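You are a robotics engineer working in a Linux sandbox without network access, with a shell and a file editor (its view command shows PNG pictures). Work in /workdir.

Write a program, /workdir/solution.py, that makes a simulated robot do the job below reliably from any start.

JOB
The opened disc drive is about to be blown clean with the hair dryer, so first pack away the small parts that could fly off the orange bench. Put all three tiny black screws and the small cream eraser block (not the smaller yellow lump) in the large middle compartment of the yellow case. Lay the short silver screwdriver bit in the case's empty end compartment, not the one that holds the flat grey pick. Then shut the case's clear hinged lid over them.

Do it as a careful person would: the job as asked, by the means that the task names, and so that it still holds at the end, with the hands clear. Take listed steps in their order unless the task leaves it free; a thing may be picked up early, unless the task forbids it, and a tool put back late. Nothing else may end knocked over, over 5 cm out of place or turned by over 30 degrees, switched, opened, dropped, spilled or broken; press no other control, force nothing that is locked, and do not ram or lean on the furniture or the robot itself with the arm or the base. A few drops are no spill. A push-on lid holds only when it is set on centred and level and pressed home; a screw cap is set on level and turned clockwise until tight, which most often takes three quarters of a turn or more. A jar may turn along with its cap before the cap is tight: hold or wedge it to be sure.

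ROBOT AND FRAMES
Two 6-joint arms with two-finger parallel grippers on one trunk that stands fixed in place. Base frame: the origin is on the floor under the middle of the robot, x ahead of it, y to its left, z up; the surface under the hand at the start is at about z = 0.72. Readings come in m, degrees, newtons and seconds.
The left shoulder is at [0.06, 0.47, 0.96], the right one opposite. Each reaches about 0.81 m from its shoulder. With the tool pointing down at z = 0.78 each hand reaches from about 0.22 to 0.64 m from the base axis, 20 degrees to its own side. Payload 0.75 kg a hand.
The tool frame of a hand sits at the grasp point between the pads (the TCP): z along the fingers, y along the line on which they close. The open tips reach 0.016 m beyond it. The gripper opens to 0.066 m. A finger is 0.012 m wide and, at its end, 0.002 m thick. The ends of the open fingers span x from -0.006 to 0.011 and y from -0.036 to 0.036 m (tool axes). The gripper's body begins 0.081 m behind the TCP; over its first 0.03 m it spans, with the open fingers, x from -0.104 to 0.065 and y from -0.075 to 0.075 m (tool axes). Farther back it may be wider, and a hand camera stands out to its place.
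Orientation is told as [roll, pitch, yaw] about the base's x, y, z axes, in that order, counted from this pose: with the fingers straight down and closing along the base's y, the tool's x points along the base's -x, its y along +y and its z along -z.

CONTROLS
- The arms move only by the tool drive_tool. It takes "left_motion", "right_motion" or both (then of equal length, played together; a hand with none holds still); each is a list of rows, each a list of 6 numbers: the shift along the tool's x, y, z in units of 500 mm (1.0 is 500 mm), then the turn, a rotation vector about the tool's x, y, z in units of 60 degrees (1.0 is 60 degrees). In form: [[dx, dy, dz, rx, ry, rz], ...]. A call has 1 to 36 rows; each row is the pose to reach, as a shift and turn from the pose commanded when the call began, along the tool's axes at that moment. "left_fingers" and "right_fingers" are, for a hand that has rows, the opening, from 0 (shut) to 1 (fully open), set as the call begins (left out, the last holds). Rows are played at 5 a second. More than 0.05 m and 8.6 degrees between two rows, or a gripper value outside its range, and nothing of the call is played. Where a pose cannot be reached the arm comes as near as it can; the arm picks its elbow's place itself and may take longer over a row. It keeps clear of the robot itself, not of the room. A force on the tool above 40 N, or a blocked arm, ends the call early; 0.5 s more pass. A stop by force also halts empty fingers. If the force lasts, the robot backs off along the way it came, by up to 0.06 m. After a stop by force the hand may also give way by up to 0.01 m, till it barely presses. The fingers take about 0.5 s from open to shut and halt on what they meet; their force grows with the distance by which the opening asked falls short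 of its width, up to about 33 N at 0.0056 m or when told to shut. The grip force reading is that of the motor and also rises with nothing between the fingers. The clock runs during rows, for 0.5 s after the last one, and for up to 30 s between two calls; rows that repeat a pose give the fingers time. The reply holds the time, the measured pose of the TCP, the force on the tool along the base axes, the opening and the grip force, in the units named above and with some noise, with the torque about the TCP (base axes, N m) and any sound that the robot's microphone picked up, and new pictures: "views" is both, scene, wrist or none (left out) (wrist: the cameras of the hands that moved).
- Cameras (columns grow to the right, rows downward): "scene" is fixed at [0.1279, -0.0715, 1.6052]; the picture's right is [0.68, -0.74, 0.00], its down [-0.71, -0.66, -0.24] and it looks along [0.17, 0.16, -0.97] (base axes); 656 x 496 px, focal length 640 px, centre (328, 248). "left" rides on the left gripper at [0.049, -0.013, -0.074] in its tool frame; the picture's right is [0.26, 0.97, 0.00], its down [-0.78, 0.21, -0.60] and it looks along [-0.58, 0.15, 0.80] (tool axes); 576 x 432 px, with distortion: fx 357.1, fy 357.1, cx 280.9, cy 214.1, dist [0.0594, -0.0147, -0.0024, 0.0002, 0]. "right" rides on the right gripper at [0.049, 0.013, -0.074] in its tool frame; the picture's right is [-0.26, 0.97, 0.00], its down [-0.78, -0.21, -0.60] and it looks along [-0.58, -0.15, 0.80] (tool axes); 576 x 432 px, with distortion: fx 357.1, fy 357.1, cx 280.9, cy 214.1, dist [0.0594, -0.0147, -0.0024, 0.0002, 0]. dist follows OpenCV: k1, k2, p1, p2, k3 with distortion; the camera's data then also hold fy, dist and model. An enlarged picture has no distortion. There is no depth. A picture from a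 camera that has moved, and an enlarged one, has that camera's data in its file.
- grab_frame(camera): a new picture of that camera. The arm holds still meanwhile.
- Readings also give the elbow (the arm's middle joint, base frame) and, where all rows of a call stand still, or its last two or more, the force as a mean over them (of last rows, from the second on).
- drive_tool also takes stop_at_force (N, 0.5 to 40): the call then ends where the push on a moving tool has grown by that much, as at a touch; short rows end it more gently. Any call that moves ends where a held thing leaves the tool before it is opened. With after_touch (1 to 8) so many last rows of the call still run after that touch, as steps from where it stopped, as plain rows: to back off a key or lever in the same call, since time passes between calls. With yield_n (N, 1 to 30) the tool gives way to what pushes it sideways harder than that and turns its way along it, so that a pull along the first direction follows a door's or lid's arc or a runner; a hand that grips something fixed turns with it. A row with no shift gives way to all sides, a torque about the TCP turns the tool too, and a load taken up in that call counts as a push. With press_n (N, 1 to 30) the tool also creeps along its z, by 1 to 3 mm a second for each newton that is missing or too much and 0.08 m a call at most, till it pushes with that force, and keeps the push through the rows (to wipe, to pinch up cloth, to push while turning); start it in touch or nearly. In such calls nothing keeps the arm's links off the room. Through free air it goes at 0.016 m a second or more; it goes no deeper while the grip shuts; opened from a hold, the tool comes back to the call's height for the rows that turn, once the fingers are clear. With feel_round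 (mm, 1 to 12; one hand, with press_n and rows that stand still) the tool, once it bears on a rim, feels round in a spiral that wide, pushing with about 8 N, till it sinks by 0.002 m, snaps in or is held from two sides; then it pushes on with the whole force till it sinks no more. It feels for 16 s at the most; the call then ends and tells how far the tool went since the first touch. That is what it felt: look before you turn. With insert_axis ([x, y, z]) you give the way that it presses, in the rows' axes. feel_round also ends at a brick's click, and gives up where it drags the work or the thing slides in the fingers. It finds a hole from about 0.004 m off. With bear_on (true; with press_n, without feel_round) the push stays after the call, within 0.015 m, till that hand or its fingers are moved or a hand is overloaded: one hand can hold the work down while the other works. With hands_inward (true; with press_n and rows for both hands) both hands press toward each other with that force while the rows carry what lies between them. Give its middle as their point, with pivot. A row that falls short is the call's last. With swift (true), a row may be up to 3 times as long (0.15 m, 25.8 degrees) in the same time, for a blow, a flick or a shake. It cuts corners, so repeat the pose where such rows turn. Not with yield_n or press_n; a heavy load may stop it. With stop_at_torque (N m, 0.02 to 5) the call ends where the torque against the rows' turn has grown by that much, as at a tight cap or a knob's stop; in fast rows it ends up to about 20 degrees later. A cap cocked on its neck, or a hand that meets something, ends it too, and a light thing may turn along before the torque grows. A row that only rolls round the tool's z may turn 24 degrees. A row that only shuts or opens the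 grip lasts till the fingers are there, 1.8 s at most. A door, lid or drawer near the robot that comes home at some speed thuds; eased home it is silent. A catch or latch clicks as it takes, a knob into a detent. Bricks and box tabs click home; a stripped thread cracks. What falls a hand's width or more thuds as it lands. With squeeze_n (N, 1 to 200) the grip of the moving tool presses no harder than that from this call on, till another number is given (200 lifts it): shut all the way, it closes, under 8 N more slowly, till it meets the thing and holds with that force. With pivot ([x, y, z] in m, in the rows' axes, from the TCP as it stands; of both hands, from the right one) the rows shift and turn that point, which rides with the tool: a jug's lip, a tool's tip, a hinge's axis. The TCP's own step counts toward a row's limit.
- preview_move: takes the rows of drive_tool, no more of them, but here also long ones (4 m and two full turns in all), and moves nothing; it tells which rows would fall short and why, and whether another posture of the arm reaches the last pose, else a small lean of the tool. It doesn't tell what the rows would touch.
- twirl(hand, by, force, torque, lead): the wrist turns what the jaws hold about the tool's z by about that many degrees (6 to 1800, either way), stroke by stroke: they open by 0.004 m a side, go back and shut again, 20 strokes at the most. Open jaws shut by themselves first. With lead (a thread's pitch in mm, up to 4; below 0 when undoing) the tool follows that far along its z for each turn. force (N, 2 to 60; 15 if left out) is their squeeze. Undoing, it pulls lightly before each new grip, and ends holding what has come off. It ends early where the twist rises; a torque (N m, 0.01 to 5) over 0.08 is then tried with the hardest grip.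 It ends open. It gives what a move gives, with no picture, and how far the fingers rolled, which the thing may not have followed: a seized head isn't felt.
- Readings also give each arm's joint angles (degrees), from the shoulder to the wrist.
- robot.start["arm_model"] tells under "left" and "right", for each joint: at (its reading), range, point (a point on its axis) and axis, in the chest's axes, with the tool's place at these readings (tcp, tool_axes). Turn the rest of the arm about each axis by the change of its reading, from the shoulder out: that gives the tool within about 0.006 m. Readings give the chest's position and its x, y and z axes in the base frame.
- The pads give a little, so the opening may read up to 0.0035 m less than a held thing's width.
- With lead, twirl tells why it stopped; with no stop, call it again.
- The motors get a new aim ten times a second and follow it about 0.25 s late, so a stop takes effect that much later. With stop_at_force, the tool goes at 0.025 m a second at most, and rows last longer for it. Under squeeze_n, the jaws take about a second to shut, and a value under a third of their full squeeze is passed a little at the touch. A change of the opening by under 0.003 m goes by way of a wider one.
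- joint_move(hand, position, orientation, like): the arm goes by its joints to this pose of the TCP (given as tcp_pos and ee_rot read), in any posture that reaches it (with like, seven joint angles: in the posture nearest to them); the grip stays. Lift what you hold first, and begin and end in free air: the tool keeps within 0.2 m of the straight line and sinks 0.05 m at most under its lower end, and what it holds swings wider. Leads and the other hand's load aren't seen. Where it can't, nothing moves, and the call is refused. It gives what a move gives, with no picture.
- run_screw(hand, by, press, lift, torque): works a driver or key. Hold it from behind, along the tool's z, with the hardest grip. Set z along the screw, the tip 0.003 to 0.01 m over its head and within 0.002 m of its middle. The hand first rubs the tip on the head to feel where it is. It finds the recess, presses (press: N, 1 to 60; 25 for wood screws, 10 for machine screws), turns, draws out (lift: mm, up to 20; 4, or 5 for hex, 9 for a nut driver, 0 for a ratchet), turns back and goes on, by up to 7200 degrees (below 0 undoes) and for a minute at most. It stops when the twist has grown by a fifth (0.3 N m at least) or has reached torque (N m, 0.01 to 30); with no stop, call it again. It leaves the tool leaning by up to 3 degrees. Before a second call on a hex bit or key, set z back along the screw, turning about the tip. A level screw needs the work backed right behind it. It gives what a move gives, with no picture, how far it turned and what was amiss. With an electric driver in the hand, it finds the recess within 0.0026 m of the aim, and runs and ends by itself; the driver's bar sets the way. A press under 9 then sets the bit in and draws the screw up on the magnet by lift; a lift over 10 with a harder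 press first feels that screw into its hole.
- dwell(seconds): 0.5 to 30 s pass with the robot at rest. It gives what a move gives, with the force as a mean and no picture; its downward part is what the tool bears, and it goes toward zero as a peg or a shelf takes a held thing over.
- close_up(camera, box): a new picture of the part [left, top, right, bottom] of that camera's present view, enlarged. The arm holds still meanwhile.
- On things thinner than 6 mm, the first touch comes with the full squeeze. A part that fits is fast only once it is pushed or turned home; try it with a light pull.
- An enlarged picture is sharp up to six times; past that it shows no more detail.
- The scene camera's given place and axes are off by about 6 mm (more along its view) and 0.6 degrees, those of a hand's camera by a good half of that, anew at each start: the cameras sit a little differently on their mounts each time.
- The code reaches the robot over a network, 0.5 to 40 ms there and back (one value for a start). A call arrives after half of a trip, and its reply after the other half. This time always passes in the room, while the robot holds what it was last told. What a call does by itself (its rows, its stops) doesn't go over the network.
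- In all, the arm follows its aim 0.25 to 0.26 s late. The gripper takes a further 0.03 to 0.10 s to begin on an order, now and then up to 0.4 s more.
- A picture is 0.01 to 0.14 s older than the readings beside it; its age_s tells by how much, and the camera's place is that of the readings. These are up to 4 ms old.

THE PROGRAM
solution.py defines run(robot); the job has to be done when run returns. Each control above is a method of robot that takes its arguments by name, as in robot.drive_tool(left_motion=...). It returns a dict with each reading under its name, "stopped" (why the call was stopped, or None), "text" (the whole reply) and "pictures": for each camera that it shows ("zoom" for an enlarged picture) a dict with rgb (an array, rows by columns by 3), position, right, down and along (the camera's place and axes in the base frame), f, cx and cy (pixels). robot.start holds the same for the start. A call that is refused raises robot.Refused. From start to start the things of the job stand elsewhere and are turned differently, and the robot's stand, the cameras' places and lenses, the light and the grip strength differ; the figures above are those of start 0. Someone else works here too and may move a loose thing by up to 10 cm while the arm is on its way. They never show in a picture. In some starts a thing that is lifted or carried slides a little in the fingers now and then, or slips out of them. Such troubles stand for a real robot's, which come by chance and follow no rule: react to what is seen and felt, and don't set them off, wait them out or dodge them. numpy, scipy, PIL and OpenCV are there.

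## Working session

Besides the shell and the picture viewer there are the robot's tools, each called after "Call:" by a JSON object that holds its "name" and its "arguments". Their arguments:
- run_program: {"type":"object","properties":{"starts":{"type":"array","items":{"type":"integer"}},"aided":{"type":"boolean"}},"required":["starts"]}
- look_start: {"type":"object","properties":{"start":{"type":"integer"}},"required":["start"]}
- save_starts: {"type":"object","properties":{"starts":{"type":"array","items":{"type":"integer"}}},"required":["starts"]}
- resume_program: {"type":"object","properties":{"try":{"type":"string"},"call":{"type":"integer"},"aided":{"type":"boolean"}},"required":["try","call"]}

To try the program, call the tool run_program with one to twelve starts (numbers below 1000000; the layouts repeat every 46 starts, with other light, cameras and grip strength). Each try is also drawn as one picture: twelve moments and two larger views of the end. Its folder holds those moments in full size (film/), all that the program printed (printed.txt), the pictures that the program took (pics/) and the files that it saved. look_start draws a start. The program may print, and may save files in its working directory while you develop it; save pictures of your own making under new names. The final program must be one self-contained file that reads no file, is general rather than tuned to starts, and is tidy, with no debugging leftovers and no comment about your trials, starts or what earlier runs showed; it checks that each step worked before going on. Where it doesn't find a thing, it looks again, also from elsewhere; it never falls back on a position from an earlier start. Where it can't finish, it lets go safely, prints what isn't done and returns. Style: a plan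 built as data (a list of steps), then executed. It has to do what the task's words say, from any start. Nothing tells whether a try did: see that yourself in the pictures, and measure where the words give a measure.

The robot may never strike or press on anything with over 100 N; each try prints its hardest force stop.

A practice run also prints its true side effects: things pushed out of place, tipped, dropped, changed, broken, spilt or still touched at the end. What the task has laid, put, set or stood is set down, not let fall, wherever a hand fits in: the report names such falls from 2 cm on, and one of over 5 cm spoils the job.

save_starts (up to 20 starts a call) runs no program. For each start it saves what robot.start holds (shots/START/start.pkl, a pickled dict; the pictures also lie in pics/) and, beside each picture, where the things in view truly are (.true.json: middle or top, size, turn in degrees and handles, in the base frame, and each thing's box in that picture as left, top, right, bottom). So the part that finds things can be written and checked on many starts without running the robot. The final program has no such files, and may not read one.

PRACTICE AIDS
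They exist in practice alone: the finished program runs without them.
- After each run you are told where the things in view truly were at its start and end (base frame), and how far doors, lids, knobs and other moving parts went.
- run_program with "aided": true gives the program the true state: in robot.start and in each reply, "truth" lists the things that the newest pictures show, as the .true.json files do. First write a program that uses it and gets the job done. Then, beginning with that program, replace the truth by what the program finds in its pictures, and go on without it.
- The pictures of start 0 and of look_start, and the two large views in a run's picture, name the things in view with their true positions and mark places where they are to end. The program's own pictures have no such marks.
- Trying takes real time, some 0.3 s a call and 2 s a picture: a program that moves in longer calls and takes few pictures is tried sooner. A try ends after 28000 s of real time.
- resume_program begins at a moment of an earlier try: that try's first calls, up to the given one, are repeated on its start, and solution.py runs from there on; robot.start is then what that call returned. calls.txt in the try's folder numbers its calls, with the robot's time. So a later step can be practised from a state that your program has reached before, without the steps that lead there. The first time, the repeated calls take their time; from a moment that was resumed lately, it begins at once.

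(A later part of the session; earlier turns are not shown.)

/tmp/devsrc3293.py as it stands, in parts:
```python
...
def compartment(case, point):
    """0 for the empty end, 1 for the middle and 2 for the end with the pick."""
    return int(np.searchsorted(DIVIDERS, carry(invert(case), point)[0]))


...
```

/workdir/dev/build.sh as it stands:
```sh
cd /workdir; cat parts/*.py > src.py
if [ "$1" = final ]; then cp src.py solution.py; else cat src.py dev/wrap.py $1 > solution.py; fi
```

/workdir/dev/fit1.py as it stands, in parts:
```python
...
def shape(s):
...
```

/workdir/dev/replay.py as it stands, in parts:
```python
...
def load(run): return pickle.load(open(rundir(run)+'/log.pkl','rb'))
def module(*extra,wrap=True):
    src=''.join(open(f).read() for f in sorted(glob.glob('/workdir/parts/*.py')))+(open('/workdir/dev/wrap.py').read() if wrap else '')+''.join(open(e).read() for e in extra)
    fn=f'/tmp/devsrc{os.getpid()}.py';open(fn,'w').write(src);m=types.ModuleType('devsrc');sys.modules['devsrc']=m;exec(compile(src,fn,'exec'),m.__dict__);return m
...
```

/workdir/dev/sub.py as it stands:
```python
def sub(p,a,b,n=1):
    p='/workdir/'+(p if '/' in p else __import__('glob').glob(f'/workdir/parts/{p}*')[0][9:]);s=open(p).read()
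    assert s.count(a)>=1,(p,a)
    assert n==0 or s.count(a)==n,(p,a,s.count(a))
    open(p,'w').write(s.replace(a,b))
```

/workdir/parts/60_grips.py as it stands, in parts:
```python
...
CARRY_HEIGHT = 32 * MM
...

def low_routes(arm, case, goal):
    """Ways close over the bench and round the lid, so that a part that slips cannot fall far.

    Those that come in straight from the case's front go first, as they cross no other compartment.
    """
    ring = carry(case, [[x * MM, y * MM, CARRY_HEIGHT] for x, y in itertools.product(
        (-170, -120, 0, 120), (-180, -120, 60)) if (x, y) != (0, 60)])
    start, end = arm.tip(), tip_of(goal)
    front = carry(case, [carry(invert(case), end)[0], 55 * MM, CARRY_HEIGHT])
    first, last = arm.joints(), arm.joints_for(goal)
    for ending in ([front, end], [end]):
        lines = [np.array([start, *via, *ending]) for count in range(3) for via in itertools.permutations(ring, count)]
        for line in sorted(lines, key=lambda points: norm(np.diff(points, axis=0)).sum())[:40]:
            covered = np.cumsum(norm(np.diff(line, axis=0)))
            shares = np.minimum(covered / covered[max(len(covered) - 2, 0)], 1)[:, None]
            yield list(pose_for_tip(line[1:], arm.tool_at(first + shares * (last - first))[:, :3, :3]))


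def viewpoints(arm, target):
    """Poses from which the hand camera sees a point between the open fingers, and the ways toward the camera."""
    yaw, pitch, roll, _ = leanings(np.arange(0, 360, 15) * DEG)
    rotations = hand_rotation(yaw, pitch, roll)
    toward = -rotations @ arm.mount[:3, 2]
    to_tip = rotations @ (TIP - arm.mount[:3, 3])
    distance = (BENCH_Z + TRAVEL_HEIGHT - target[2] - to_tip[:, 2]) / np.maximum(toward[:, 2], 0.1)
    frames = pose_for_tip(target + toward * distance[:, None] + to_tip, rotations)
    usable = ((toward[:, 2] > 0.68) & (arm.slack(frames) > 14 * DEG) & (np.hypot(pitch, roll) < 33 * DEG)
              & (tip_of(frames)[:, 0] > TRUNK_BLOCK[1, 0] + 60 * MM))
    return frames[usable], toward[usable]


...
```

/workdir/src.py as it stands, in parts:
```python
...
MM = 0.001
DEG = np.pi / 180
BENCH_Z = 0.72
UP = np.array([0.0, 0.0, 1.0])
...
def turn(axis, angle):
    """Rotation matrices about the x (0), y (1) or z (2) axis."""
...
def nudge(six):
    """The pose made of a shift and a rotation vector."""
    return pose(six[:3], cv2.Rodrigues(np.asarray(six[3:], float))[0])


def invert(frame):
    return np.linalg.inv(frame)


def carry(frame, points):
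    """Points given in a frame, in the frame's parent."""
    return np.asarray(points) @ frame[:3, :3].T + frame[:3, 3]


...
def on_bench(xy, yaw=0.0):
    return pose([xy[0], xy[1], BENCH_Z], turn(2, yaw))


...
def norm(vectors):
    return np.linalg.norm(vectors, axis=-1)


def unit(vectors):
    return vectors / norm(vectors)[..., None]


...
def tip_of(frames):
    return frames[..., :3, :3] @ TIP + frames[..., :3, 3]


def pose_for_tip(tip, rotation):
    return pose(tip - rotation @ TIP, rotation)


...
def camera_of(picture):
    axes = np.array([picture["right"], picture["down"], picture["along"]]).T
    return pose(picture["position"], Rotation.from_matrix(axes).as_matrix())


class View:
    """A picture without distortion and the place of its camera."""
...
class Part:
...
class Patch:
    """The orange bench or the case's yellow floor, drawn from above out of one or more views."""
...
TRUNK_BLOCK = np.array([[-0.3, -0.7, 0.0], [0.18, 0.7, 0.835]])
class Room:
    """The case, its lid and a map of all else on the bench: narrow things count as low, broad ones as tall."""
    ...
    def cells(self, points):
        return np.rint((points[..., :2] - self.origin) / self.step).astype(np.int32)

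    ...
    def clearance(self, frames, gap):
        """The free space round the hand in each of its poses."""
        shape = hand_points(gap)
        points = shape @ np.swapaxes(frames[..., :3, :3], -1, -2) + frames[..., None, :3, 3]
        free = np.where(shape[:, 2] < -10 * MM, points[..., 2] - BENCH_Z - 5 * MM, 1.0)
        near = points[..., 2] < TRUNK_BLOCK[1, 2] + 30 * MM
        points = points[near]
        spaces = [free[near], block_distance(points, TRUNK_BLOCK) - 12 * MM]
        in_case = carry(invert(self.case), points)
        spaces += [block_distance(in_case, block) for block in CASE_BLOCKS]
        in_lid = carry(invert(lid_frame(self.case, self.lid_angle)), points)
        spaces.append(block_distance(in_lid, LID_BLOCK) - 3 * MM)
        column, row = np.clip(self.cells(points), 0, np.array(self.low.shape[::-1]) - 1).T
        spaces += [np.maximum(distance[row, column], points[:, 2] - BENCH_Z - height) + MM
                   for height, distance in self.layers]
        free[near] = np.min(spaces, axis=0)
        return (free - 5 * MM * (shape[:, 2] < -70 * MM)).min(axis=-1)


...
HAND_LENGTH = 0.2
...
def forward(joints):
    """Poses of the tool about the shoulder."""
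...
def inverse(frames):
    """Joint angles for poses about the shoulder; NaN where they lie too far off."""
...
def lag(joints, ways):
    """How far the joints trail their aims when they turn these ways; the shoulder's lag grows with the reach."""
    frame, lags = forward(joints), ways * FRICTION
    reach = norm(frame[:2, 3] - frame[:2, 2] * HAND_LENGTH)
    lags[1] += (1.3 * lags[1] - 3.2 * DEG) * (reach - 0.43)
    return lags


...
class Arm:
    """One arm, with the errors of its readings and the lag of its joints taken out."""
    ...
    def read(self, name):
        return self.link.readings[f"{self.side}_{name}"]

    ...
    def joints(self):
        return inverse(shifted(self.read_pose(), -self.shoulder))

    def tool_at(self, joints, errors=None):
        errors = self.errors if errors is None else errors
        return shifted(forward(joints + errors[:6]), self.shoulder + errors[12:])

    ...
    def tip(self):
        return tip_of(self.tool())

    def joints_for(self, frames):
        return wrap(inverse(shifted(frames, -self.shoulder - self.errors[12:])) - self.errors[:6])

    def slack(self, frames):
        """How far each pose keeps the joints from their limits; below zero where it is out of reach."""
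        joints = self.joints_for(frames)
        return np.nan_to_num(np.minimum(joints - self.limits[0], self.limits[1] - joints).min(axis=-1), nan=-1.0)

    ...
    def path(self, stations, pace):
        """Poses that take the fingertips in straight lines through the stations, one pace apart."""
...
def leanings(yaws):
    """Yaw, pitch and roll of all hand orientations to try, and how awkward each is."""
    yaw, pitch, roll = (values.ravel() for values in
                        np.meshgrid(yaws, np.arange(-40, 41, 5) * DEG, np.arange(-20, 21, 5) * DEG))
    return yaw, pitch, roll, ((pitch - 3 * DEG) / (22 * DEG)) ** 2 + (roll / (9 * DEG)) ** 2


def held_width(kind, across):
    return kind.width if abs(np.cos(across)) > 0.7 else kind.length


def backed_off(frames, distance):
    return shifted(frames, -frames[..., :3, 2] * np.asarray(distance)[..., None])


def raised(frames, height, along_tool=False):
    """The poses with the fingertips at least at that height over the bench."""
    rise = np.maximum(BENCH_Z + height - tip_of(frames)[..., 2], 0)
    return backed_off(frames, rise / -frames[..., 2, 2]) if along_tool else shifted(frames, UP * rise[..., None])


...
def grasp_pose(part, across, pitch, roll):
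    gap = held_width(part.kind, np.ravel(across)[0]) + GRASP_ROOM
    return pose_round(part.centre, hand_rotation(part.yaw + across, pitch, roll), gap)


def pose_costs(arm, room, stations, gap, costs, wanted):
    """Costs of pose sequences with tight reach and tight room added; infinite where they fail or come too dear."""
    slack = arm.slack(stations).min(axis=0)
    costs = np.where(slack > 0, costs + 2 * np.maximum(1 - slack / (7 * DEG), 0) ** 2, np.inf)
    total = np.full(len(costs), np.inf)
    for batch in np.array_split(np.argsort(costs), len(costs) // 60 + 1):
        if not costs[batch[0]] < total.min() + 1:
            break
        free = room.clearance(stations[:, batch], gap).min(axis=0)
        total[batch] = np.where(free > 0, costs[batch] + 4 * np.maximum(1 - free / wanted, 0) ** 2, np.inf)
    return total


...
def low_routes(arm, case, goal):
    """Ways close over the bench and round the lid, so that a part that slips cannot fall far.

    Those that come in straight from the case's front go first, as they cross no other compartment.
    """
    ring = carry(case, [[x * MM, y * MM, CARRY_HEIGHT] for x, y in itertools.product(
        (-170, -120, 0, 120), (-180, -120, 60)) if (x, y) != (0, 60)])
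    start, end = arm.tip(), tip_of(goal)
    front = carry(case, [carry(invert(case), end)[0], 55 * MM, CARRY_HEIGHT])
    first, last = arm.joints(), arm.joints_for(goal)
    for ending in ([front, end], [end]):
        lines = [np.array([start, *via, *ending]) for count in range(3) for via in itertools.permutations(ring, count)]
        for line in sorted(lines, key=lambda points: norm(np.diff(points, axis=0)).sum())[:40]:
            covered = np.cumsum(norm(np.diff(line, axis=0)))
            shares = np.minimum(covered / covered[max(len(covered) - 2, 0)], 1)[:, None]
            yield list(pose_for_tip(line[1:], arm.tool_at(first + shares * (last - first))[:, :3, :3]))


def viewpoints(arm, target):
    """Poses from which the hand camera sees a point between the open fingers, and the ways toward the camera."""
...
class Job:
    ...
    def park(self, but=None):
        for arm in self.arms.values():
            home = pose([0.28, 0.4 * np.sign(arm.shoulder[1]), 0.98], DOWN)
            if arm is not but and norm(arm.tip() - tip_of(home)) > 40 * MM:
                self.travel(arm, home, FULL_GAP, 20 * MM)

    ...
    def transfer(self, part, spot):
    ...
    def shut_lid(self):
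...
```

```bash
cd /workdir && python - <<'E'
import sys,re;sys.path.insert(0,'dev')
from sub import sub
sub('40','''    def take_out(''','''    def is_built_up(self, point):
        column, row = self.cells(point)
        return self.tall[row, column] > 0

    def take_out(''')
sub('60','''              & (tip_of(frames)[:, 0] > TRUNK_BLOCK[1, 0] + 60 * MM))''','''              & (tip_of(frames)[:, 0] > TRUNK_BLOCK[1, 0] + 60 * MM)
              & (np.abs(backed_off(frames, HAND_LENGTH)[:, 1, 3]) < 0.38))''')
E
cat > dev/fake.py <<'E'
"""kinematic stand-in: fake.py starts..."""
import sys,json,time;sys.path.insert(0,'/workdir/dev')
from replay import *
np.set_printoptions(precision=0,suppress=True,linewidth=200)
m=module(wrap=False);MM,DEG=m.MM,m.DEG
class Fake:
    class Refused(Exception): pass
    def __init__(s,n):
        s.start=pickle.load(open(f'/workdir/shots/{n}/start.pkl','rb'));s.r=dict(s.start);s.width=0;s.worst=1;s.n=0;s.rng=np.random.default_rng(n)
    def drive_tool(s,**kw):
        side='left' if 'left_motion' in kw else 'right';arm=s.job.arms[side];q=arm.joints();C=m.forward(arm.aim);s.n+=1;r=dict(s.r);r['text']='';r['stopped']=None
        if side+'_fingers' in kw: r[side+'_finger_gap']=kw[side+'_fingers']*.066 or s.width
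        Q=[]
        for row in np.array(kw[side+'_motion']):
            a=m.inverse(C@m.nudge(np.r_[row[:3]*.5,row[3:]*60*DEG]))
            if not a[1]<70*DEG or abs(a[5])>175*DEG: r['text']='out of reach'
            q=np.clip(q,a-m.lag(a,np.ones(6)),a-m.lag(a,-np.ones(6)));Q.append(q)
        if s.job.room and s.job.room.lid_angle:
            f=s.job.room.clearance(arm.tool_at(np.array(Q)),r[side+'_finger_gap']).min();s.worst=min(s.worst,f)
        T=arm.tool_at(q);r[side+'_tcp_pos']=T[:3,3];r[side+'_ee_rot']=m.Rotation.from_matrix(T[:3,:3]@m.DOWN).as_euler('xyz',degrees=True);s.r=r;return r
def things(n):
    t={}
    for c in ['scene','left','right']:
        for x in json.load(open(f'/workdir/shots/{n}/pics/000_{c}.true.json'))['things']: t[(x['name'],tuple(x.get('centre',x.get('top'))))]=x
    return lambda name:[x for x in t.values() if x['name']==name]
def room_for(case,parts,view):
    P=m.Patch([view],m.on_bench(m.WORK_MIDDLE),*m.WORK_HALF,MM);g=m.carry(m.invert(case),P.grid);P.clear[:]=True
    o=(abs(g[...,0]-.08)<.004)&(g[...,1]<.2)|(g[...,0]>.14)
    for p in parts:
        h=m.carry(m.invert(m.on_bench(p.centre,p.yaw)),P.grid);o|=(abs(h[...,0])<p.kind.length/2)&(abs(h[...,1])<p.kind.width/2)
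    P.tint=np.where(o,0,.4);return m.Room(case,110*DEG,P,view)
for n in map(int,sys.argv[1:]):
    g=things(n);l=g('clear case lid')[0];yaw=np.arctan2(l['axis'][1],l['axis'][0]);case=m.on_bench(np.array(l['pivot'])+m.turn(2,yaw)@[0,.041,0],yaw)
    parts=[m.Part(k,np.r_[x['centre'][:2],.7235],x.get('yaw',0)*DEG,False,0) for name,k in(('laptop screw',m.SCREW),('eraser',m.ERASER),('driver bit',m.BIT)) for x in g(name)]
    R=Fake(n);job=R.job=m.Job(R);p=R.start['pictures']['scene'];view=m.View(p,m.camera_of(p));job.park();out=[]
    job.find_again=lambda arm,part:part;job.sight_case=lambda arm:case;job.survey=job.park
    job.room=room_for(case,parts,view);out.append([len(m.viewpoints(a,case[:3,3])[0]) for a in job.arms.values()]);t=time.process_time()
    pg=m.plan_grip
    def spy(*a):
        G=pg(*a);out.append(f'{a[2].kind.name[0]}{G.arm.side[0].upper()}{G.pitch/DEG:.0f},{G.roll/DEG:.0f}|{G.cost:.0f}');R.width=m.held_width(a[2].kind,G.across)-MM;return G
    m.plan_grip=spy;k=0;sf=m.Arm.set_fingers
    def spy2(arm,gap,*a,**k):
        if gap: out[-1]+=f' z{(arm.tip()[2]-.72)/MM:.0f}'
        return sf(arm,gap,*a,**k)
    m.Arm.set_fingers=spy2
    while parts:
        job.room=room_for(case,parts,view);p=parts.pop(0);k+=1;job.tried=[]
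        try: job.transfer(p,p.kind.spots[(n+k)%len(p.kind.spots)]);job.park()
        except m.Trouble as e: out.append(f'!! {e} {p.centre[:2]/MM} {m.carry(m.invert(case),p.centre)[:2]/MM} {p.yaw/DEG}');job.room=None;job.park()
    m.plan_grip=pg;m.Arm.set_fingers=sf;job.room=room_for(case,parts,view)
    try: job.shut_lid()
    except m.Trouble as e: out.append(f'!! {e}')
    print(n,case[:2,3]/MM,round(yaw/DEG),*out,'free',round(R.worst/MM,1),'t',round(time.process_time()-t),flush=True)
E
export OMP_NUM_THREADS=1 OPENBLAS_NUM_THREADS=1; (python dev/fake.py $(seq 0 22) > /tmp/f1 2>&1 & python dev/fake.py $(seq 23 45) > /tmp/f2 2>&1; wait); cat /tmp/f1 /tmp/f2
```

```text
0 [380. -70.] 0 [393, 1081] eR-15,0|6 z8 bL20,5|7 z13 free 1.2 t 5
1 [480. -70.] 0 [166, 700] sR-15,-5|5 z5 sR25,0|4 z6 eL30,10|16 z17 bR0,0|6 z10 free -1.9 t 9
2 [459.   7.] 45 [511, 454] sR25,0|7 z8 eL-5,0|6 z10 bR5,0|6 z12 free 1.2 t 7
3 [459.  78.] 45 [835, 181] sL5,0|3 z6 sR-40,-15|20 z17 eL5,0|3 z7 bL0,0|6 z10 free -0.5 t 11
4 [480. -70.] 0 [167, 700] sL5,0|8 z9 sR15,0|4 z6 sR5,0|3 z6 eL5,-5|15 z17 bL10,0|9 z16 free 1.2 t 9
5 [495. -28.] 45 [251, 463] sL5,0|5 z8 sL5,0|5 z7 eL-15,5|11 z13 bR0,0|5 z10 free 1.0 t 9
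6 [480. -70.] 0 [163, 698] sR30,0|6 z6 sR5,0|3 z7 eL20,0|14 z17 bL15,0|9 z16 free 0.3 t 16
7 [380. -70.] 0 [395, 1077] sL5,0|4 z8 sR5,0|3 z6 eL10,0|6 z10 bL10,0|6 z12 free 1.0 t 9
8 [480. -70.] 0 [165, 700] sL5,0|7 z14 sR30,0|5 z6 eL15,0|14 z17 bR0,0|6 z10 free 1.0 t 8
9 [459.   7.] 45 [513, 454] eL-5,0|6 z10 bL-15,5|7 z13 free -1.7 t 5
10 [380. -70.] 0 [393, 1076] sR5,0|3 z6 eR15,5|5 z7 bL10,0|6 z12 free 1.2 t 15
11 [480. -70.] 0 [166, 698] sR5,0|3 z6 eL10,0|14 z17 bL10,5|10 z16 free 1.3 t 5
12 [480. -70.] 0 [165, 697] sR-10,0|3 z6 eR-30,-5|11 z11 bR15,5|8 z12 free 1.2 t 6
13 [380. -70.] 0 [393, 1076] sR5,0|3 z6 eL10,0|6 z10 bL10,0|6 z12 free 1.1 t 14
14 [459.   7.] 45 [508, 454] sL5,0|4 z6 eL-5,0|6 z10 bL-10,-15|10 z15 free 1.8 t 6
15 [495.  43.] 45 [524, 205] eL-5,0|6 z10 bL-5,0|7 z12 free 1.2 t 2
16 [495. -28.] 45 [251, 462] sL5,0|6 z9 sR5,0|4 z7 eL10,0|10 z14 bR0,0|6 z10 free 1.0 t 7
17 [495. -28.] 45 [250, 463] eR-20,5|8 z11 bR0,0|6 z10 free 1.0 t 4
18 [380. -70.] 0 [393, 1077] sL5,0|4 z6 sR-5,-5|4 z-1 !! the right hand has no free way with its load [ 446. -194.] [  66. -124.] -179.0 eR5,0|4 z7 bR0,5|6 z10 free -2.4 t 19
19 [495. -28.] 45 [252, 462] sL5,0|6 z9 eR-10,0|5 z7 bR0,0|6 z10 free 1.0 t 5
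20 [459.   7.] 45 [510, 456] sR25,0|7 z8 eL-5,0|6 z10 bL-5,0|7 z13 free 1.2 t 7
21 [459.   7.] 45 [510, 455] sR5,0|4 z7 eL-5,0|6 z10 bR0,0|6 z10 free 1.0 t 6
22 [459.   7.] 45 [507, 455] sL5,0|4 z7 sR5,0|5 z8 eR-5,0|5 z9 bR20,-15|10 z13 free 1.2 t 8
23 [380. -70.] 0 [393, 1078] sR5,0|3 z1 !! the right hand has no free way with its load [ 437. -219.] [  57. -149.] -26.0 eR15,10|7 z9 bL10,0|6 z12 free 1.2 t 25
24 [ 430. -120.] 0 [120, 1129] sR40,0|8 z6 eR5,-10|5 z7 bR25,-5|10 z13 free 0.9 t 8
25 [459.   7.] 45 [512, 454] eL-5,0|6 z10 bR0,0|6 z10 free 1.0 t 5
26 [480. -70.] 0 [166, 701] sR20,0|5 z6 eR-20,-5|7 z9 bR0,0|6 z10 free 1.0 t 7
27 [424.  43.] 45 [819, 414] sL5,0|3 z6 sR5,0|5 z9 eL5,0|3 z7 bR0,0|6 z12 free 1.2 t 10
28 [380. -70.] 0 [393, 1077] sL5,0|4 z8 sL5,0|4 z8 eL15,0|6 z10 bL25,20|17 z15 free -0.5 t 7
29 [495. -28.] 45 [251, 464] eL10,0|10 z14 bR5,0|6 z10 free 1.0 t 5
30 [480. -70.] 0 [166, 698] sL5,0|7 z13 eR20,-5|7 z10 bR0,0|6 z10 free 1.0 t 8
31 [459.   8.] 45 [514, 453] sR5,0|5 z8 eL-5,0|6 z10 bL10,0|7 z13 free 0.2 t 6
32 [380. -70.] 0 [394, 1078] sL5,0|4 z8 sR5,0|3 z6 eL15,0|6 z10 bL10,0|6 z12 free 1.2 t 13
33 [495. -28.] 45 [251, 464] sR5,0|4 z7 eR-25,0|8 z11 bR0,10|8 z12 free 1.2 t 5
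34 [459.   8.] 45 [514, 453] sR0,0|5 z8 eL5,0|8 z11 bL-15,0|7 z13 free 1.2 t 5
35 [480. -70.] 0 [164, 699] sR25,0|5 z6 sR5,0|3 z6 eR30,-5|10 z11 bR0,-5|6 z12 free 1.5 t 8
36 [459.   7.] 45 [511, 454] eL-5,0|6 z10 bR0,0|6 z10 free 1.0 t 5
37 [480. -70.] 0 [167, 697] sR5,0|3 z1 !! the right hand has no free way with its load [ 500. -314.] [  20. -244.] 102.0 eR20,0|6 z9 bR15,0|7 z12 free 1.2 t 14
38 [480. -70.] 0 [165, 701] sL5,0|8 z14 sL5,0|7 z13 eL25,-10|14 z17 bL15,0|9 z16 free 1.3 t 6
39 [495. -28.] 45 [253, 465] sL5,0|4 z7 eR-20,0|7 z9 bR0,0|6 z10 free 1.0 t 5
40 [480. -70.] 0 [164, 696] sR15,0|4 z5 sR30,0|6 z6 sR5,0|3 z6 eL25,0|14 z17 bR0,0|5 z10 free 1.0 t 9
41 [530.   8.] 45 [260, 212] sR5,0|8 z13 eR-15,-5|9 z11 bR5,5|9 z13 free 1.3 t 4
42 [459.  78.] 45 [836, 180] sL5,0|3 z6 sL30,0|5 z6 eL5,0|3 z7 bL0,0|5 z10 free 0.9 t 7
43 [480. -70.] 0 [167, 701] sR25,0|5 z5 sR5,0|4 z6 sR5,0|3 z6 eL25,0|13 z17 bL15,0|8 z16 free 1.3 t 9
44 [480. -70.] 0 [163, 699] eR20,0|6 z8 bR0,0|5 z10 free 1.0 t 5
45 [480. -70.] 0 [165, 701] sL5,0|7 z13 eR25,-10|10 z11 bR15,0|7 z12 free 0.4 t 7
```

```bash
cd /workdir && python - <<'E'
import sys,re;sys.path.insert(0,'dev')
from sub import sub
sub('40','''        free = np.where(shape[:, 2] < -10 * MM, points[..., 2] - BENCH_Z - 5 * MM, 1.0)''','''        free = np.where(shape[:, 2] < -10 * MM, points[..., 2] - BENCH_Z, 1.0)''')
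sub('60','''    costs = np.where(slack > 0, costs + 2''','''    costs = costs + (np.abs(arm.joints_for(stations[0])[:, 5]) / (160 * DEG)) ** 4
    costs = np.where(slack > 0, costs + 2''')
sub('60','(-170, -120, 0, 120), (-180, -120, 60)','(-160, -110, 0, 100), (-180, -120, 60)')
sub('dev/fake.py',"s.worst=min(s.worst,f)","s.worst=min(s.worst,f)\n            if f<-.0003: print('   low',round(f/MM,1),[sys._getframe(k).f_code.co_name for k in (4,5,6)],m.carry(m.invert(s.job.room.case),m.tip_of(arm.tool_at(np.array(Q)))[s.job.room.clearance(arm.tool_at(np.array(Q)),r[side+'_finger_gap']).argmin()])/MM)")
E
export OMP_NUM_THREADS=1 OPENBLAS_NUM_THREADS=1; (python dev/fake.py 1 3 9 18 > /tmp/f1 2>&1 & python dev/fake.py 23 28 37 24 > /tmp/f2 2>&1; wait); cat /tmp/f1 /tmp/f2
```

```text
   low -1.9 ['glide', 'feel_down', 'reach_for'] [ 73. 195.   0.]
   low -1.9 ['feel_down', 'reach_for', 'transfer'] [ 73. 195.   0.]
1 [480. -70.] 0 [166, 700] sR-15,-5|5 z6 sR25,0|5 z6 eL30,10|17 z17 bR5,0|6 z12 free -1.9 t 10
   low -0.6 ['glide', 'feel_down', 'reach_for'] [-24. -58.   0.]
   low -0.6 ['feel_down', 'reach_for', 'transfer'] [-24. -58.   0.]
   low -0.6 ['spy2', 'transfer', '<module>'] [-24. -58.   0.]
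   low -0.6 ['move', 'transfer', '<module>'] [-24. -58.   0.]
3 [459.  78.] 45 [835, 181] sL5,0|3 z6 sR40,20|19 z16 eL5,0|3 z7 bL0,0|6 z10 free -0.6 t 10
9 [459.   7.] 45 [513, 454] eL-5,0|7 z10 bL20,-5|8 z15 free 1.5 t 5
   low -2.5 ['glide', 'feel_down', 'reach_for'] [  65. -123.   -5.]
   low -2.5 ['feel_down', 'reach_for', 'transfer'] [  65. -123.   -5.]
   low -2.5 ['spy2', 'transfer', '<module>'] [  65. -123.   -5.]
   low -2.5 ['move', 'transfer', '<module>'] [  65. -123.   -5.]
18 [380. -70.] 0 [393, 1077] sL5,0|4 z7 sR5,5|5 z-1 !! the right hand has no free way with its load [ 446. -194.] [  66. -124.] -179.0 eR0,0|4 z6 bR5,5|7 z12 free -2.5 t 25
23 [380. -70.] 0 [393, 1078] sR5,0|3 z6 eR20,5|7 z9 bL-5,0|7 z12 free 1.2 t 10
   low -0.3 ['glide', 'feel_down', 'reach_for'] [-151.  142.    3.]
   low -0.5 ['glide', 'feel_down', 'reach_for'] [-151.  142.   -0.]
   low -0.5 ['feel_down', 'reach_for', 'transfer'] [-151.  142.   -0.]
   low -0.5 ['spy2', 'transfer', '<module>'] [-151.  142.   -0.]
   low -0.5 ['move', 'transfer', '<module>'] [-151.  142.   -0.]
28 [380. -70.] 0 [393, 1077] sL5,0|4 z8 sL5,0|4 z7 eL15,0|7 z10 bL25,20|18 z15 free -0.5 t 7
37 [480. -70.] 0 [167, 697] sR5,0|3 z1 !! the right hand has no free way with its load [ 500. -314.] [  20. -244.] 102.0 eR-20,-5|7 z9 bR15,0|8 z12 free 1.2 t 14
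24 [ 430. -120.] 0 [120, 1129] sR40,0|8 z6 eR5,-10|6 z7 bR25,-5|10 z13 free 1.2 t 7
```

```bash
cd /workdir && cat > /tmp/c.py <<'E'
import sys
src=open('/workdir/dev/fake.py').read()
a,b=src.split("for n in map(int")
sys.argv=['',*sys.argv[1:]];exec(a)
cr=m.choose_route;cnt=[0]
def spy0(arm,room,routes,gap):
    routes=list(routes);r=cr(arm,room,routes,gap)
    if r is None and cnt[0]<1:
        cnt[0]+=1
        for route in routes[:7]:
            fr=arm.path(route,8*MM);free=room.clearance(fr,gap);c=m.invert(room.case);k=free.argmin();j=arm.slack(fr).argmin()
            print(m.carry(c,m.tip_of(np.array(route)))[:,:2].ravel()/MM,'slack',round(arm.slack(fr).min()/DEG),arm.joints_for(fr[j])/DEG,'free',round(free[k]/MM),m.carry(c,m.tip_of(fr[k]))/MM,arm.joints()/DEG,arm.joints_for(fr[-1])/DEG)
    return r
m.choose_route=spy0
exec("for n in map(int"+b)
E
python /tmp/c.py 37; cat > /tmp/d.py <<'E'
import sys
src=open('/workdir/dev/fake.py').read()
a,b=src.split("for n in map(int");exec(a)
exec("for n in map(int"+b[:b.index('    pg=m.plan_grip')])
p=parts[1];job.room.take_out(p)
for arm in job.arms.values():
    ac,pi,ro,c=m.leanings(np.arange(0,360,15)*DEG);F=m.grasp_pose(p,ac,pi,ro);S=np.array([F,m.backed_off(F,.015),m.raised(F,m.TRAVEL_HEIGHT,True)])
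    ok=arm.slack(S).min(0)>0;free=np.where(ok,job.room.clearance(F,.0155),-1)
    for k in np.argsort(-free)[:8]: print(arm.side,np.array([ac[k]+p.yaw,pi[k],ro[k]])/DEG,round(free[k]/MM,1),arm.joints_for(F[k])/DEG)
E
python /tmp/d.py 3
```

```text
left [312. -25.  10.] -3.4 [-50.  56.  66.  18.  34. -13.]
left [342. -40.  -5.] -3.8 [-53.  54.  77.  57.  22. -86.]
left [312. -25.  15.] -3.9 [-52.  57.  65.  27.  36. -20.]
left [372. -35. -15.] -4.1 [ -55.   57.   68.   48.   37. -107.]
left [477.  40.   5.] -4.1 [ -41.   54.   79.  -60.   20. -108.]
left [312. -40.  15.] -4.1 [-52.  53.  81.  67.  15. -59.]
left [387. -30. -10.] -4.2 [ -56.   65.   49.   35.   57. -103.]
left [177.  40.  -5.] -4.2 [-58.  62.  61.  50.  47.  95.]
right [297.  40.  20.] 3.8 [38. 65. 57. 54. 46. 59.]
right [477. -40. -20.] 1.1 [  38.   64.   57.   54.   46. -121.]
right [477. -40. -15.] 0.9 [  38.   67.   51.   49.   52. -112.]
right [297.  35.  20.] -0.3 [39. 63. 58. 47. 43. 65.]
right [297.  35.  15.] -1.7 [39. 66. 51. 43. 50. 73.]
right [282.  40.  20.] -2.4 [40. 59. 69. 61. 30. 62.]
right [477. -35. -20.] -2.7 [  40.   62.   58.   47.   43. -115.]
right [282.  40.   5.] -2.8 [38. 65. 54. 47. 48. 86.]Traceback (most recent call last):
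  File "/tmp/c.py", line 15, in <module>
    exec("for n in map(int"+b)
    ~~~~^^^^^^^^^^^^^^^^^^^^^^
  File "<string>", line 17, in <module>
  File "/tmp/devsrc3507.py", line 1191, in transfer
    self.lay(part, grip, spot)
    ~~~~~~~~^^^^^^^^^^^^^^^^^^
  File "/tmp/devsrc3507.py", line 1161, in lay
    release = self.carry_over(arm, releases[:12], width)
  File "/tmp/devsrc3507.py", line 1006, in carry_over
    route = choose_route(arm, self.room, low_routes(arm, self.room.case, raised(goal, CARRY_HEIGHT)), width)
  File "/tmp/c.py", line 12, in spy0
    print(m.carry(c,m.tip_of(np.array(route)))[:,:2].ravel()/MM,'slack',round(arm.slack(fr).min()/DEG),arm.joints_for(fr[j])/DEG,'free',round(free[k]/MM),m.carry(c,m.tip_of(fr[k]))/MM,arm.joints()/DEG,arm.joints_for(fr[-1])/DEG)
                                                                                                                                        ~~~~~^^^^^^^^^^^^
ValueError: cannot convert float NaN to integer
```

```bash
cd /workdir && python - <<'E'
import sys,re;sys.path.insert(0,'dev')
from sub import sub
sub('40','''points[..., 2] - BENCH_Z, 1.0)''','''points[..., 2] - BENCH_Z - 3 * MM, 1.0)''')
sub('40','LID_BLOCK) - 3 * MM','LID_BLOCK) - 2 * MM')
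sub('40','return (free - 5 * MM * (shape[:, 2] < -70 * MM)).min(axis=-1)','return (free * np.where(shape[:, 2] < -70 * MM, 0.6, 1)).min(axis=-1)')
sub('40','"""The free space round the hand in each of its poses."""','"""The free space round the hand in each of its poses; that round its body counts for less."""')
E
sed -i "s/round(free\[k\]\/MM)/np.round(free[k]\/MM)/; s/routes\[:7\]/routes[:4]+routes[40:46]/" /tmp/c.py; python /tmp/c.py 37
```

```text
[ 12.  55.  12. -18.] slack -57 [nan nan nan nan nan nan] free nan [nan nan nan] [20. 42. 83. -1. 59. -7.] [43. 57. 54. -4. 66. 44.]
[   0. -120.   12.   55.   12.  -18.] slack -57 [nan nan nan nan nan nan] free nan [nan nan nan] [20. 42. 83. -1. 59. -7.] [43. 57. 54. -4. 66. 44.]
[   0. -180.   12.   55.   12.  -18.] slack -57 [nan nan nan nan nan nan] free nan [nan nan nan] [20. 42. 83. -1. 59. -7.] [43. 57. 54. -4. 66. 44.]
[   0. -180.    0. -120.   12.   55.   12.  -18.] slack -57 [nan nan nan nan nan nan] free nan [nan nan nan] [20. 42. 83. -1. 59. -7.] [43. 57. 54. -4. 66. 44.]
[ 12. -18.] slack 10 [43. 57. 54. -4. 66. 44.] free -4.0 [ 13. -41.  32.] [20. 42. 83. -1. 59. -7.] [43. 57. 54. -4. 66. 44.]
[   0. -120.   12.  -18.] slack 10 [43. 57. 54. -4. 66. 44.] free -4.0 [  8. -49.  32.] [20. 42. 83. -1. 59. -7.] [43. 57. 54. -4. 66. 44.]
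[   0. -180.   12.  -18.] slack 10 [43. 57. 54. -4. 66. 44.] free -4.0 [ 10. -41.  32.] [20. 42. 83. -1. 59. -7.] [43. 57. 54. -4. 66. 44.]
[   0. -180.    0. -120.   12.  -18.] slack 10 [43. 57. 54. -4. 66. 44.] free -4.0 [  8. -49.  32.] [20. 42. 83. -1. 59. -7.] [43. 57. 54. -4. 66. 44.]
[ 100. -120.   12.  -18.] slack 7 [29. 60. 47. -3. 68. 30.] free -4.0 [ 53. -66.  32.] [20. 42. 83. -1. 59. -7.] [43. 57. 54. -4. 66. 44.]
[ 100. -180.   12.  -18.] slack 10 [43. 57. 54. -4. 66. 44.] free -4.0 [ 23. -38.  32.] [20. 42. 83. -1. 59. -7.] [43. 57. 54. -4. 66. 44.]
37 [480. -70.] 0 [167, 697] sR5,0|3 z1 !! the right hand has no free way with its load [ 500. -314.] [  20. -244.] 102.0 eR-20,-5|7 z8 bR15,0|8 z12 free 1.2 t 12
```

```bash
cd /workdir && python - <<'E'
s=open('parts/60_grips.py').read()
a=s.index('def low_routes');b=s.index('def viewpoints')
s=s[:a]+'''def leaned_into_reach(arm, frame):
    """The pose, with the fingers pointing as far outward as the arm needs to get their tips there."""
    tip = tip_of(frame)
    axis = unit(np.cross(tip - arm.shoulder, UP))
    frames = pose_for_tip(tip, Rotation.from_rotvec(np.arange(0, 31, 3)[:, None] * DEG * axis).as_matrix() @ frame[:3, :3])
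    return frames[np.argmax(arm.slack(frames) > 2 * DEG)]


def low_routes(arm, case, goal):
    """Ways close over the bench and round the lid, so that a part that slips cannot fall far.

    Those that come in straight from the case's front go first, as they cross no other compartment.
    """
    detours = [[]]
    for x, front, back in itertools.product((-160, -110, 100), (55, 10), (-120, -180)):
        corners = [(0, back), (x, back), (x, front)]
        detours += [corners[k:] for k in range(3) if corners[k:] not in detours]
    first, last = arm.joints(), arm.joints_for(goal)
    for entry in ([(carry(invert(case), tip_of(goal))[0] / MM, 55)], []):
        lines = [np.array([arm.tip(), *(carry(case, [x * MM, y * MM, CARRY_HEIGHT]) for x, y in detour + entry),
                           tip_of(goal)]) for detour in detours]
        for line in sorted(lines, key=lambda points: norm(np.diff(points, axis=0)).sum()):
            covered = np.cumsum(norm(np.diff(line[:-1], axis=0)))[:, None]
            turned = arm.tool_at(first + covered / covered[-1:] * (last - first))
            yield [leaned_into_reach(arm, frame) for frame in pose_for_tip(line[1:-1], turned[:, :3, :3])] + [goal]


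'''+s[b:]
open('parts/60_grips.py','w').write(s)
E
export OMP_NUM_THREADS=1 OPENBLAS_NUM_THREADS=1; (python dev/fake.py 1 3 9 18 > /tmp/f1 2>&1 & python dev/fake.py 23 28 37 24 > /tmp/f2 2>&1; wait); cat /tmp/f1 /tmp/f2 | grep -v reach_for; bash dev/build.sh
```

```text
1 [480. -70.] 0 [166, 700] sR-15,-5|5 z6 sR20,0|4 z6 eL30,10|17 z17 bR0,0|6 z10 free -1.9 t 8
3 [459.  78.] 45 [835, 181] sL5,0|3 z6 sR40,20|17 z11 eL5,0|3 z7 bL0,0|6 z10 free 0.3 t 9
9 [459.   7.] 45 [513, 454] eL-5,0|7 z10 bL-15,0|8 z13 free 0.2 t 6
   low -0.9 ['spy2', 'transfer', '<module>'] [  65. -124.   -5.]
   low -0.9 ['move', 'transfer', '<module>'] [  65. -124.   -5.]
18 [380. -70.] 0 [393, 1077] sL5,0|4 z7 sR10,0|5 z6 eR0,0|4 z6 bR0,-5|6 z10 free -0.9 t 10
23 [380. -70.] 0 [393, 1078] sR5,0|3 z6 eR20,5|7 z8 bL-5,0|7 z12 free 1.2 t 8
28 [380. -70.] 0 [393, 1077] sL5,0|4 z8 sL5,0|4 z7 eL15,0|7 z10 bL20,20|14 z15 free 1.7 t 7
37 [480. -70.] 0 [167, 697] sR5,0|3 z6 eR-20,-5|7 z8 bR15,0|8 z12 free 1.2 t 7
24 [ 430. -120.] 0 [120, 1129] sR40,0|8 z6 eR5,-10|6 z7 bR25,-5|10 z13 free 1.2 t 8
```

Call:
{"name": "run_program", "arguments": {"starts": [49,87,47]}}

```text
start 49: the program ran to its end; ended at 142 s after 134 calls; force stops 0; side effects: none; picture: runs/013_start49/film.png
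truly, at the start (base frame, m): laptop screw middle [0.373, 0.136, 0.723], turned 147.0 degrees; screw case middle well top [0.457, 0.073, 0.723], turned -45.0 degrees; laptop screw middle [0.308, 0.031, 0.723], turned 179.0 degrees; laptop screw middle [0.484, 0.014, 0.723], turned 162.0 degrees; eraser middle [0.298, 0.185, 0.723], turned -64.0 degrees; driver bit middle [0.322, 0.015, 0.723], turned -136.0 degrees; screw case near well top [0.428, 0.044, 0.723], turned -45.0 degrees; clear case lid middle [0.499, 0.038, 0.774], turned to 110.0 degrees (shut 0.0, open 180.0); laser sled middle [0.565, 0.403, 0.76], slid to 0.0 (shut 0.0, open 0.016); drive spindle middle [0.602, 0.395, 0.76], turned to -0.0 degrees (shut 0.0, open 360.0); disc tray middle [0.593, 0.409, 0.756], slid to 0.0 (shut 0.0, open 0.095); screw case middle [0.46, 0.078, 0.729], turned -45.0 degrees; disc drive middle [0.603, 0.393, 0.758], turned -56.0 degrees; near memory clip middle [0.604, 0.268, 0.748], turned to 0.0 degrees (shut 0.0, open 4.0); memory module middle [0.623, 0.298, 0.746], turned -40.0 degrees; zero knob middle [0.351, 0.504, 0.755], turned to -0.0 degrees (shut -90.0, open 90.0)
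truly, at the end (base frame, m): screw case middle well top [0.457, 0.073, 0.723], turned -45.0 degrees; eraser middle [0.298, 0.185, 0.723], turned -64.0 degrees; driver bit middle [0.322, 0.015, 0.723], turned -136.0 degrees; screw case near well top [0.428, 0.044, 0.723], turned -45.0 degrees; clear case lid middle [0.499, 0.038, 0.774], turned to 110.1 degrees (shut 0.0, open 180.0); test lead middle [0.27, 0.447, 0.73]; zero knob middle [0.351, 0.504, 0.755], turned to -0.0 degrees (shut -90.0, open 90.0); network plug middle [0.245, 0.466, 0.724], turned -92.0 degrees; test lead middle [0.313, 0.545, 0.748]; multimeter middle [0.34, 0.541, 0.737], turned -57.0 degrees; white usb lead middle [0.192, 0.587, 0.734]; white network cable middle [0.187, 0.587, 0.736]; usb plug middle [0.19, 0.603, 0.731], turned 133.0 degrees; network plug middle [0.278, 0.637, 0.726], turned -3.0 degrees; jack socket middle [0.413, 0.603, 0.726], turned -75.0 degrees; phone charger middle [0.166, 0.63, 0.731], turned 133.0 degrees
truly, parts that move: clear case lid turns from 0 (shut) to 180 (open) degrees: 110 at the start, 110 to 110.1 on the way, 110.1 at the end; laser sled slides from 0 (shut) to 16 (open) mm: 0 at the start, 0 to 0 on the way, 0 at the end; drive spindle turns from 0 (shut) to 360 (open) degrees: -0 at the start, -0 to -0 on the way, -0 at the end; disc tray slides from 0 (shut) to 95 (open) mm: 0 at the start, 0 to 0 on the way, 0 at the end; near memory clip turns from 0 (shut) to 4 (open) degrees: 0 at the start, 0 to 0 on the way, 0 at the end; zero knob turns from -90 (shut) to 90 (open) degrees: -0 at the start, -0 to -0 on the way, -0 at the end; range dial turns from 0 (shut) to 330 (open) degrees: -0 at the start, -0 to -0 on the way, -0 at the end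; black laptop lid turns from 0 (shut) to 125 (open) degrees: -0 at the start, -0 to -0 on the way, -0 at the end
Could not put the first screw in the middle compartment at this attempt: the screw is not properly in the fingers.
Could not put the first screw in the middle compartment at this attempt: the right arm stopped: stopped in row 4 (right hand): the held thing left the tool; the commanded pose is now the measured one.
Could not put the first screw in the middle compartment at this attempt: no arm can take the screw where it lies.
Could not put the first screw in the middle compartment at this attempt: no arm can take the screw where it lies.
Could not put the first screw in the middle compartment at this attempt: no arm can take the screw where it lies.
Could not put the first screw in the middle compartment at this attempt: no arm can take the screw where it lies.
Not done: put the first screw in the middle compartment; put the second screw in the middle compartment; put the third screw in the middle compartment; put the eraser in the middle compartment; lay the bit in the empty end compartment; check that no part is left out; shut the lid; take the hands clear.

start 87: the program ran to its end; ended at 807 s after 383 calls; force stops 0; side effects: none; picture: runs/013_start87/film.png
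truly, at the start (base frame, m): screw case middle well top [0.528, 0.003, 0.723], turned -45.0 degrees; laptop screw middle [0.493, -0.17, 0.723], turned -9.0 degrees; eraser middle [0.387, 0.055, 0.723], turned -110.0 degrees; driver bit middle [0.266, 0.024, 0.723], turned -120.0 degrees; screw case near well top [0.499, -0.027, 0.723], turned -45.0 degrees; clear case lid middle [0.57, -0.032, 0.774], turned to 110.0 degrees (shut 0.0, open 180.0); prying pick middle [0.551, 0.049, 0.724], turned -45.0 degrees; screw case middle [0.53, 0.007, 0.729], turned -45.0 degrees; test lead middle [0.341, 0.377, 0.73]; red meter plug middle [0.378, 0.401, 0.758], turned -57.0 degrees; network plug middle [0.316, 0.395, 0.724], turned -92.0 degrees; near memory clip middle [0.675, 0.198, 0.748], turned to 0.0 degrees (shut 0.0, open 4.0); zero knob middle [0.422, 0.433, 0.755], turned to -0.0 degrees (shut -90.0, open 90.0); laser sled middle [0.636, 0.333, 0.76], slid to 0.0 (shut 0.0, open 0.016); range dial middle [0.378, 0.452, 0.756], turned to -0.0 degrees (shut 0.0, open 330.0); memory module middle [0.694, 0.227, 0.746], turned -40.0 degrees
truly, at the end (base frame, m): screw case middle well top [0.527, 0.004, 0.723], turned -45.0 degrees; eraser middle [0.533, -0.013, 0.726], turned -135.0 degrees; driver bit middle [0.266, 0.024, 0.723], turned -120.0 degrees; screw case near well top [0.497, -0.025, 0.723], turned -45.0 degrees; clear case lid middle [0.569, -0.031, 0.773], turned to 111.4 degrees (shut 0.0, open 180.0); red meter plug middle [0.378, 0.401, 0.758], turned -57.0 degrees; range dial middle [0.378, 0.452, 0.756], turned to -0.0 degrees (shut 0.0, open 330.0); network plug middle [0.316, 0.395, 0.724], turned -92.0 degrees; test lead middle [0.341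, 0.377, 0.73]; test lead middle [0.384, 0.475, 0.748]; white network cable middle [0.258, 0.516, 0.736]; white usb lead middle [0.263, 0.516, 0.734]; zero knob middle [0.422, 0.433, 0.755], turned to -0.0 degrees (shut -90.0, open 90.0); multimeter middle [0.41, 0.471, 0.737], turned -57.0 degrees; charger cable middle [0.227, 0.552, 0.726]; red heat switch middle [0.591, 0.523, 0.764], turned to -14.0 degrees (shut -14.0, open 14.0)
truly, parts that move: clear case lid turns from 0 (shut) to 180 (open) degrees: 110 at the start, 110 to 111.4 on the way, 111.4 at the end; near memory clip turns from 0 (shut) to 4 (open) degrees: 0 at the start, 0 to 0 on the way, 0 at the end; zero knob turns from -90 (shut) to 90 (open) degrees: -0 at the start, -0 to -0 on the way, -0 at the end; laser sled slides from 0 (shut) to 16 (open) mm: 0 at the start, 0 to 0 on the way, 0 at the end; range dial turns from 0 (shut) to 330 (open) degrees: -0 at the start, -0 to -0 on the way, -0 at the end; black laptop lid turns from 0 (shut) to 125 (open) degrees: -0 at the start, -0 to -0 on the way, -0 at the end; far memory clip turns from 0 (shut) to 4 (open) degrees: 0 at the start, 0 to 0 on the way, 0 at the end; drive spindle turns from 0 (shut) to 360 (open) degrees: -0 at the start, -0 to -0 on the way, -0 at the end
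Could not lay the bit in the empty end compartment at this attempt: no arm can take the bit where it lies.
Could not lay the bit in the empty end compartment at this attempt: no arm can take the bit where it lies.
Could not lay the bit in the empty end compartment at this attempt: no arm can take the bit where it lies.
Could not lay the bit in the empty end compartment at this attempt: no arm can take the bit where it lies.
Could not lay the bit in the empty end compartment at this attempt: no arm can take the bit where it lies.
Could not lay the bit in the empty end compartment at this attempt: no arm can take the bit where it lies.
Not done: lay the bit in the empty end compartment; check that no part is left out; shut the lid; take the hands clear.

start 47: the program ran to its end; ended at 969 s after 475 calls; force stops 0; side effects: none; picture: runs/013_start47/film.png
truly, at the start (base frame, m): screw case middle well top [0.475, -0.072, 0.723], turned -90.0 degrees; laptop screw middle [0.474, -0.009, 0.723], turned 175.0 degrees; eraser middle [0.549, 0.126, 0.723], turned -89.0 degrees; driver bit middle [0.369, -0.043, 0.723], turned -61.0 degrees; screw case near well top [0.433, -0.072, 0.723], turned -90.0 degrees; clear case lid middle [0.48, -0.126, 0.774], turned to 110.0 degrees (shut 0.0, open 180.0); screw case middle [0.48, -0.07, 0.729], turned -90.0 degrees; prying pick middle [0.524, -0.055, 0.724], turned -90.0 degrees; test lead middle [0.607, 0.325, 0.73]; red meter plug middle [0.651, 0.316, 0.758], turned -102.0 degrees; network plug middle [0.603, 0.356, 0.724], turned -137.0 degrees; near memory clip middle [0.717, -0.038, 0.748], turned to 0.0 degrees (shut 0.0, open 4.0); hair dryer cord middle [0.593, -0.253, 0.726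]; zero knob middle [0.704, 0.308, 0.755], turned to -0.0 degrees (shut -90.0, open 90.0); range dial middle [0.687, 0.352, 0.756], turned to -0.0 degrees (shut 0.0, open 330.0); memory module middle [0.751, -0.03, 0.746], turned -85.0 degrees
truly, at the end (base frame, m): laptop screw middle [0.482, -0.052, 0.725], turned 130.0 degrees; screw case middle well top [0.475, -0.068, 0.723], turned -89.0 degrees; laptop screw middle [0.481, -0.045, 0.726], turned 99.0 degrees; eraser middle [0.549, 0.126, 0.723], turned -89.0 degrees; driver bit middle [0.369, -0.043, 0.723], turned -61.0 degrees; screw case near well top [0.433, -0.068, 0.723], turned -89.0 degrees; clear case lid middle [0.48, -0.123, 0.774], turned to 110.3 degrees (shut 0.0, open 180.0); floor fan vanes middle [0.284, -0.664, 0.99], turned to 0.0 degrees (shut 0.0, open 180.0); network plug middle [0.603, 0.356, 0.724], turned -137.0 degrees; test lead middle [0.607, 0.325, 0.73]; hair dryer cord middle [0.593, -0.253, 0.726]; red meter plug middle [0.651, 0.316, 0.758], turned -102.0 degrees; black meter plug middle [0.668, 0.396, 0.758], turned -102.0 degrees; white network cable middle [0.647, 0.482, 0.736]
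truly, parts that move: clear case lid turns from 0 (shut) to 180 (open) degrees: 110 at the start, 110 to 110.3 on the way, 110.3 at the end; near memory clip turns from 0 (shut) to 4 (open) degrees: 0 at the start, 0 to 0 on the way, 0 at the end; zero knob turns from -90 (shut) to 90 (open) degrees: -0 at the start, -0 to -0 on the way, -0 at the end; range dial turns from 0 (shut) to 330 (open) degrees: -0 at the start, -0 to -0 on the way, -0 at the end; black laptop lid turns from 0 (shut) to 125 (open) degrees: -0 at the start, -0 to -0 on the way, -0 at the end; far memory clip turns from 0 (shut) to 4 (open) degrees: 0 at the start, 0 to 0 on the way, 0 at the end; laser sled slides from 0 (shut) to 16 (open) mm: 0 at the start, 0 to 0 on the way, 0 at the end; drive spindle turns from 0 (shut) to 360 (open) degrees: -0 at the start, -0 to -0 on the way, -0 at the end
Could not put the second screw in the middle compartment at this attempt: the screw is not properly in the fingers.
Could not put the third screw in the middle compartment at this attempt: no screw is to be seen.
Could not put the third screw in the middle compartment at this attempt: no screw is to be seen.
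Could not put the third screw in the middle compartment at this attempt: no screw is to be seen.
Could not put the third screw in the middle compartment at this attempt: no screw is to be seen.
Could not put the third screw in the middle compartment at this attempt: no screw is to be seen.
Could not put the third screw in the middle compartment at this attempt: no screw is to be seen.
Not done: put the third screw in the middle compartment; put the eraser in the middle compartment; lay the bit in the empty end compartment; check that no part is left out; shut the lid; take the hands clear.
```

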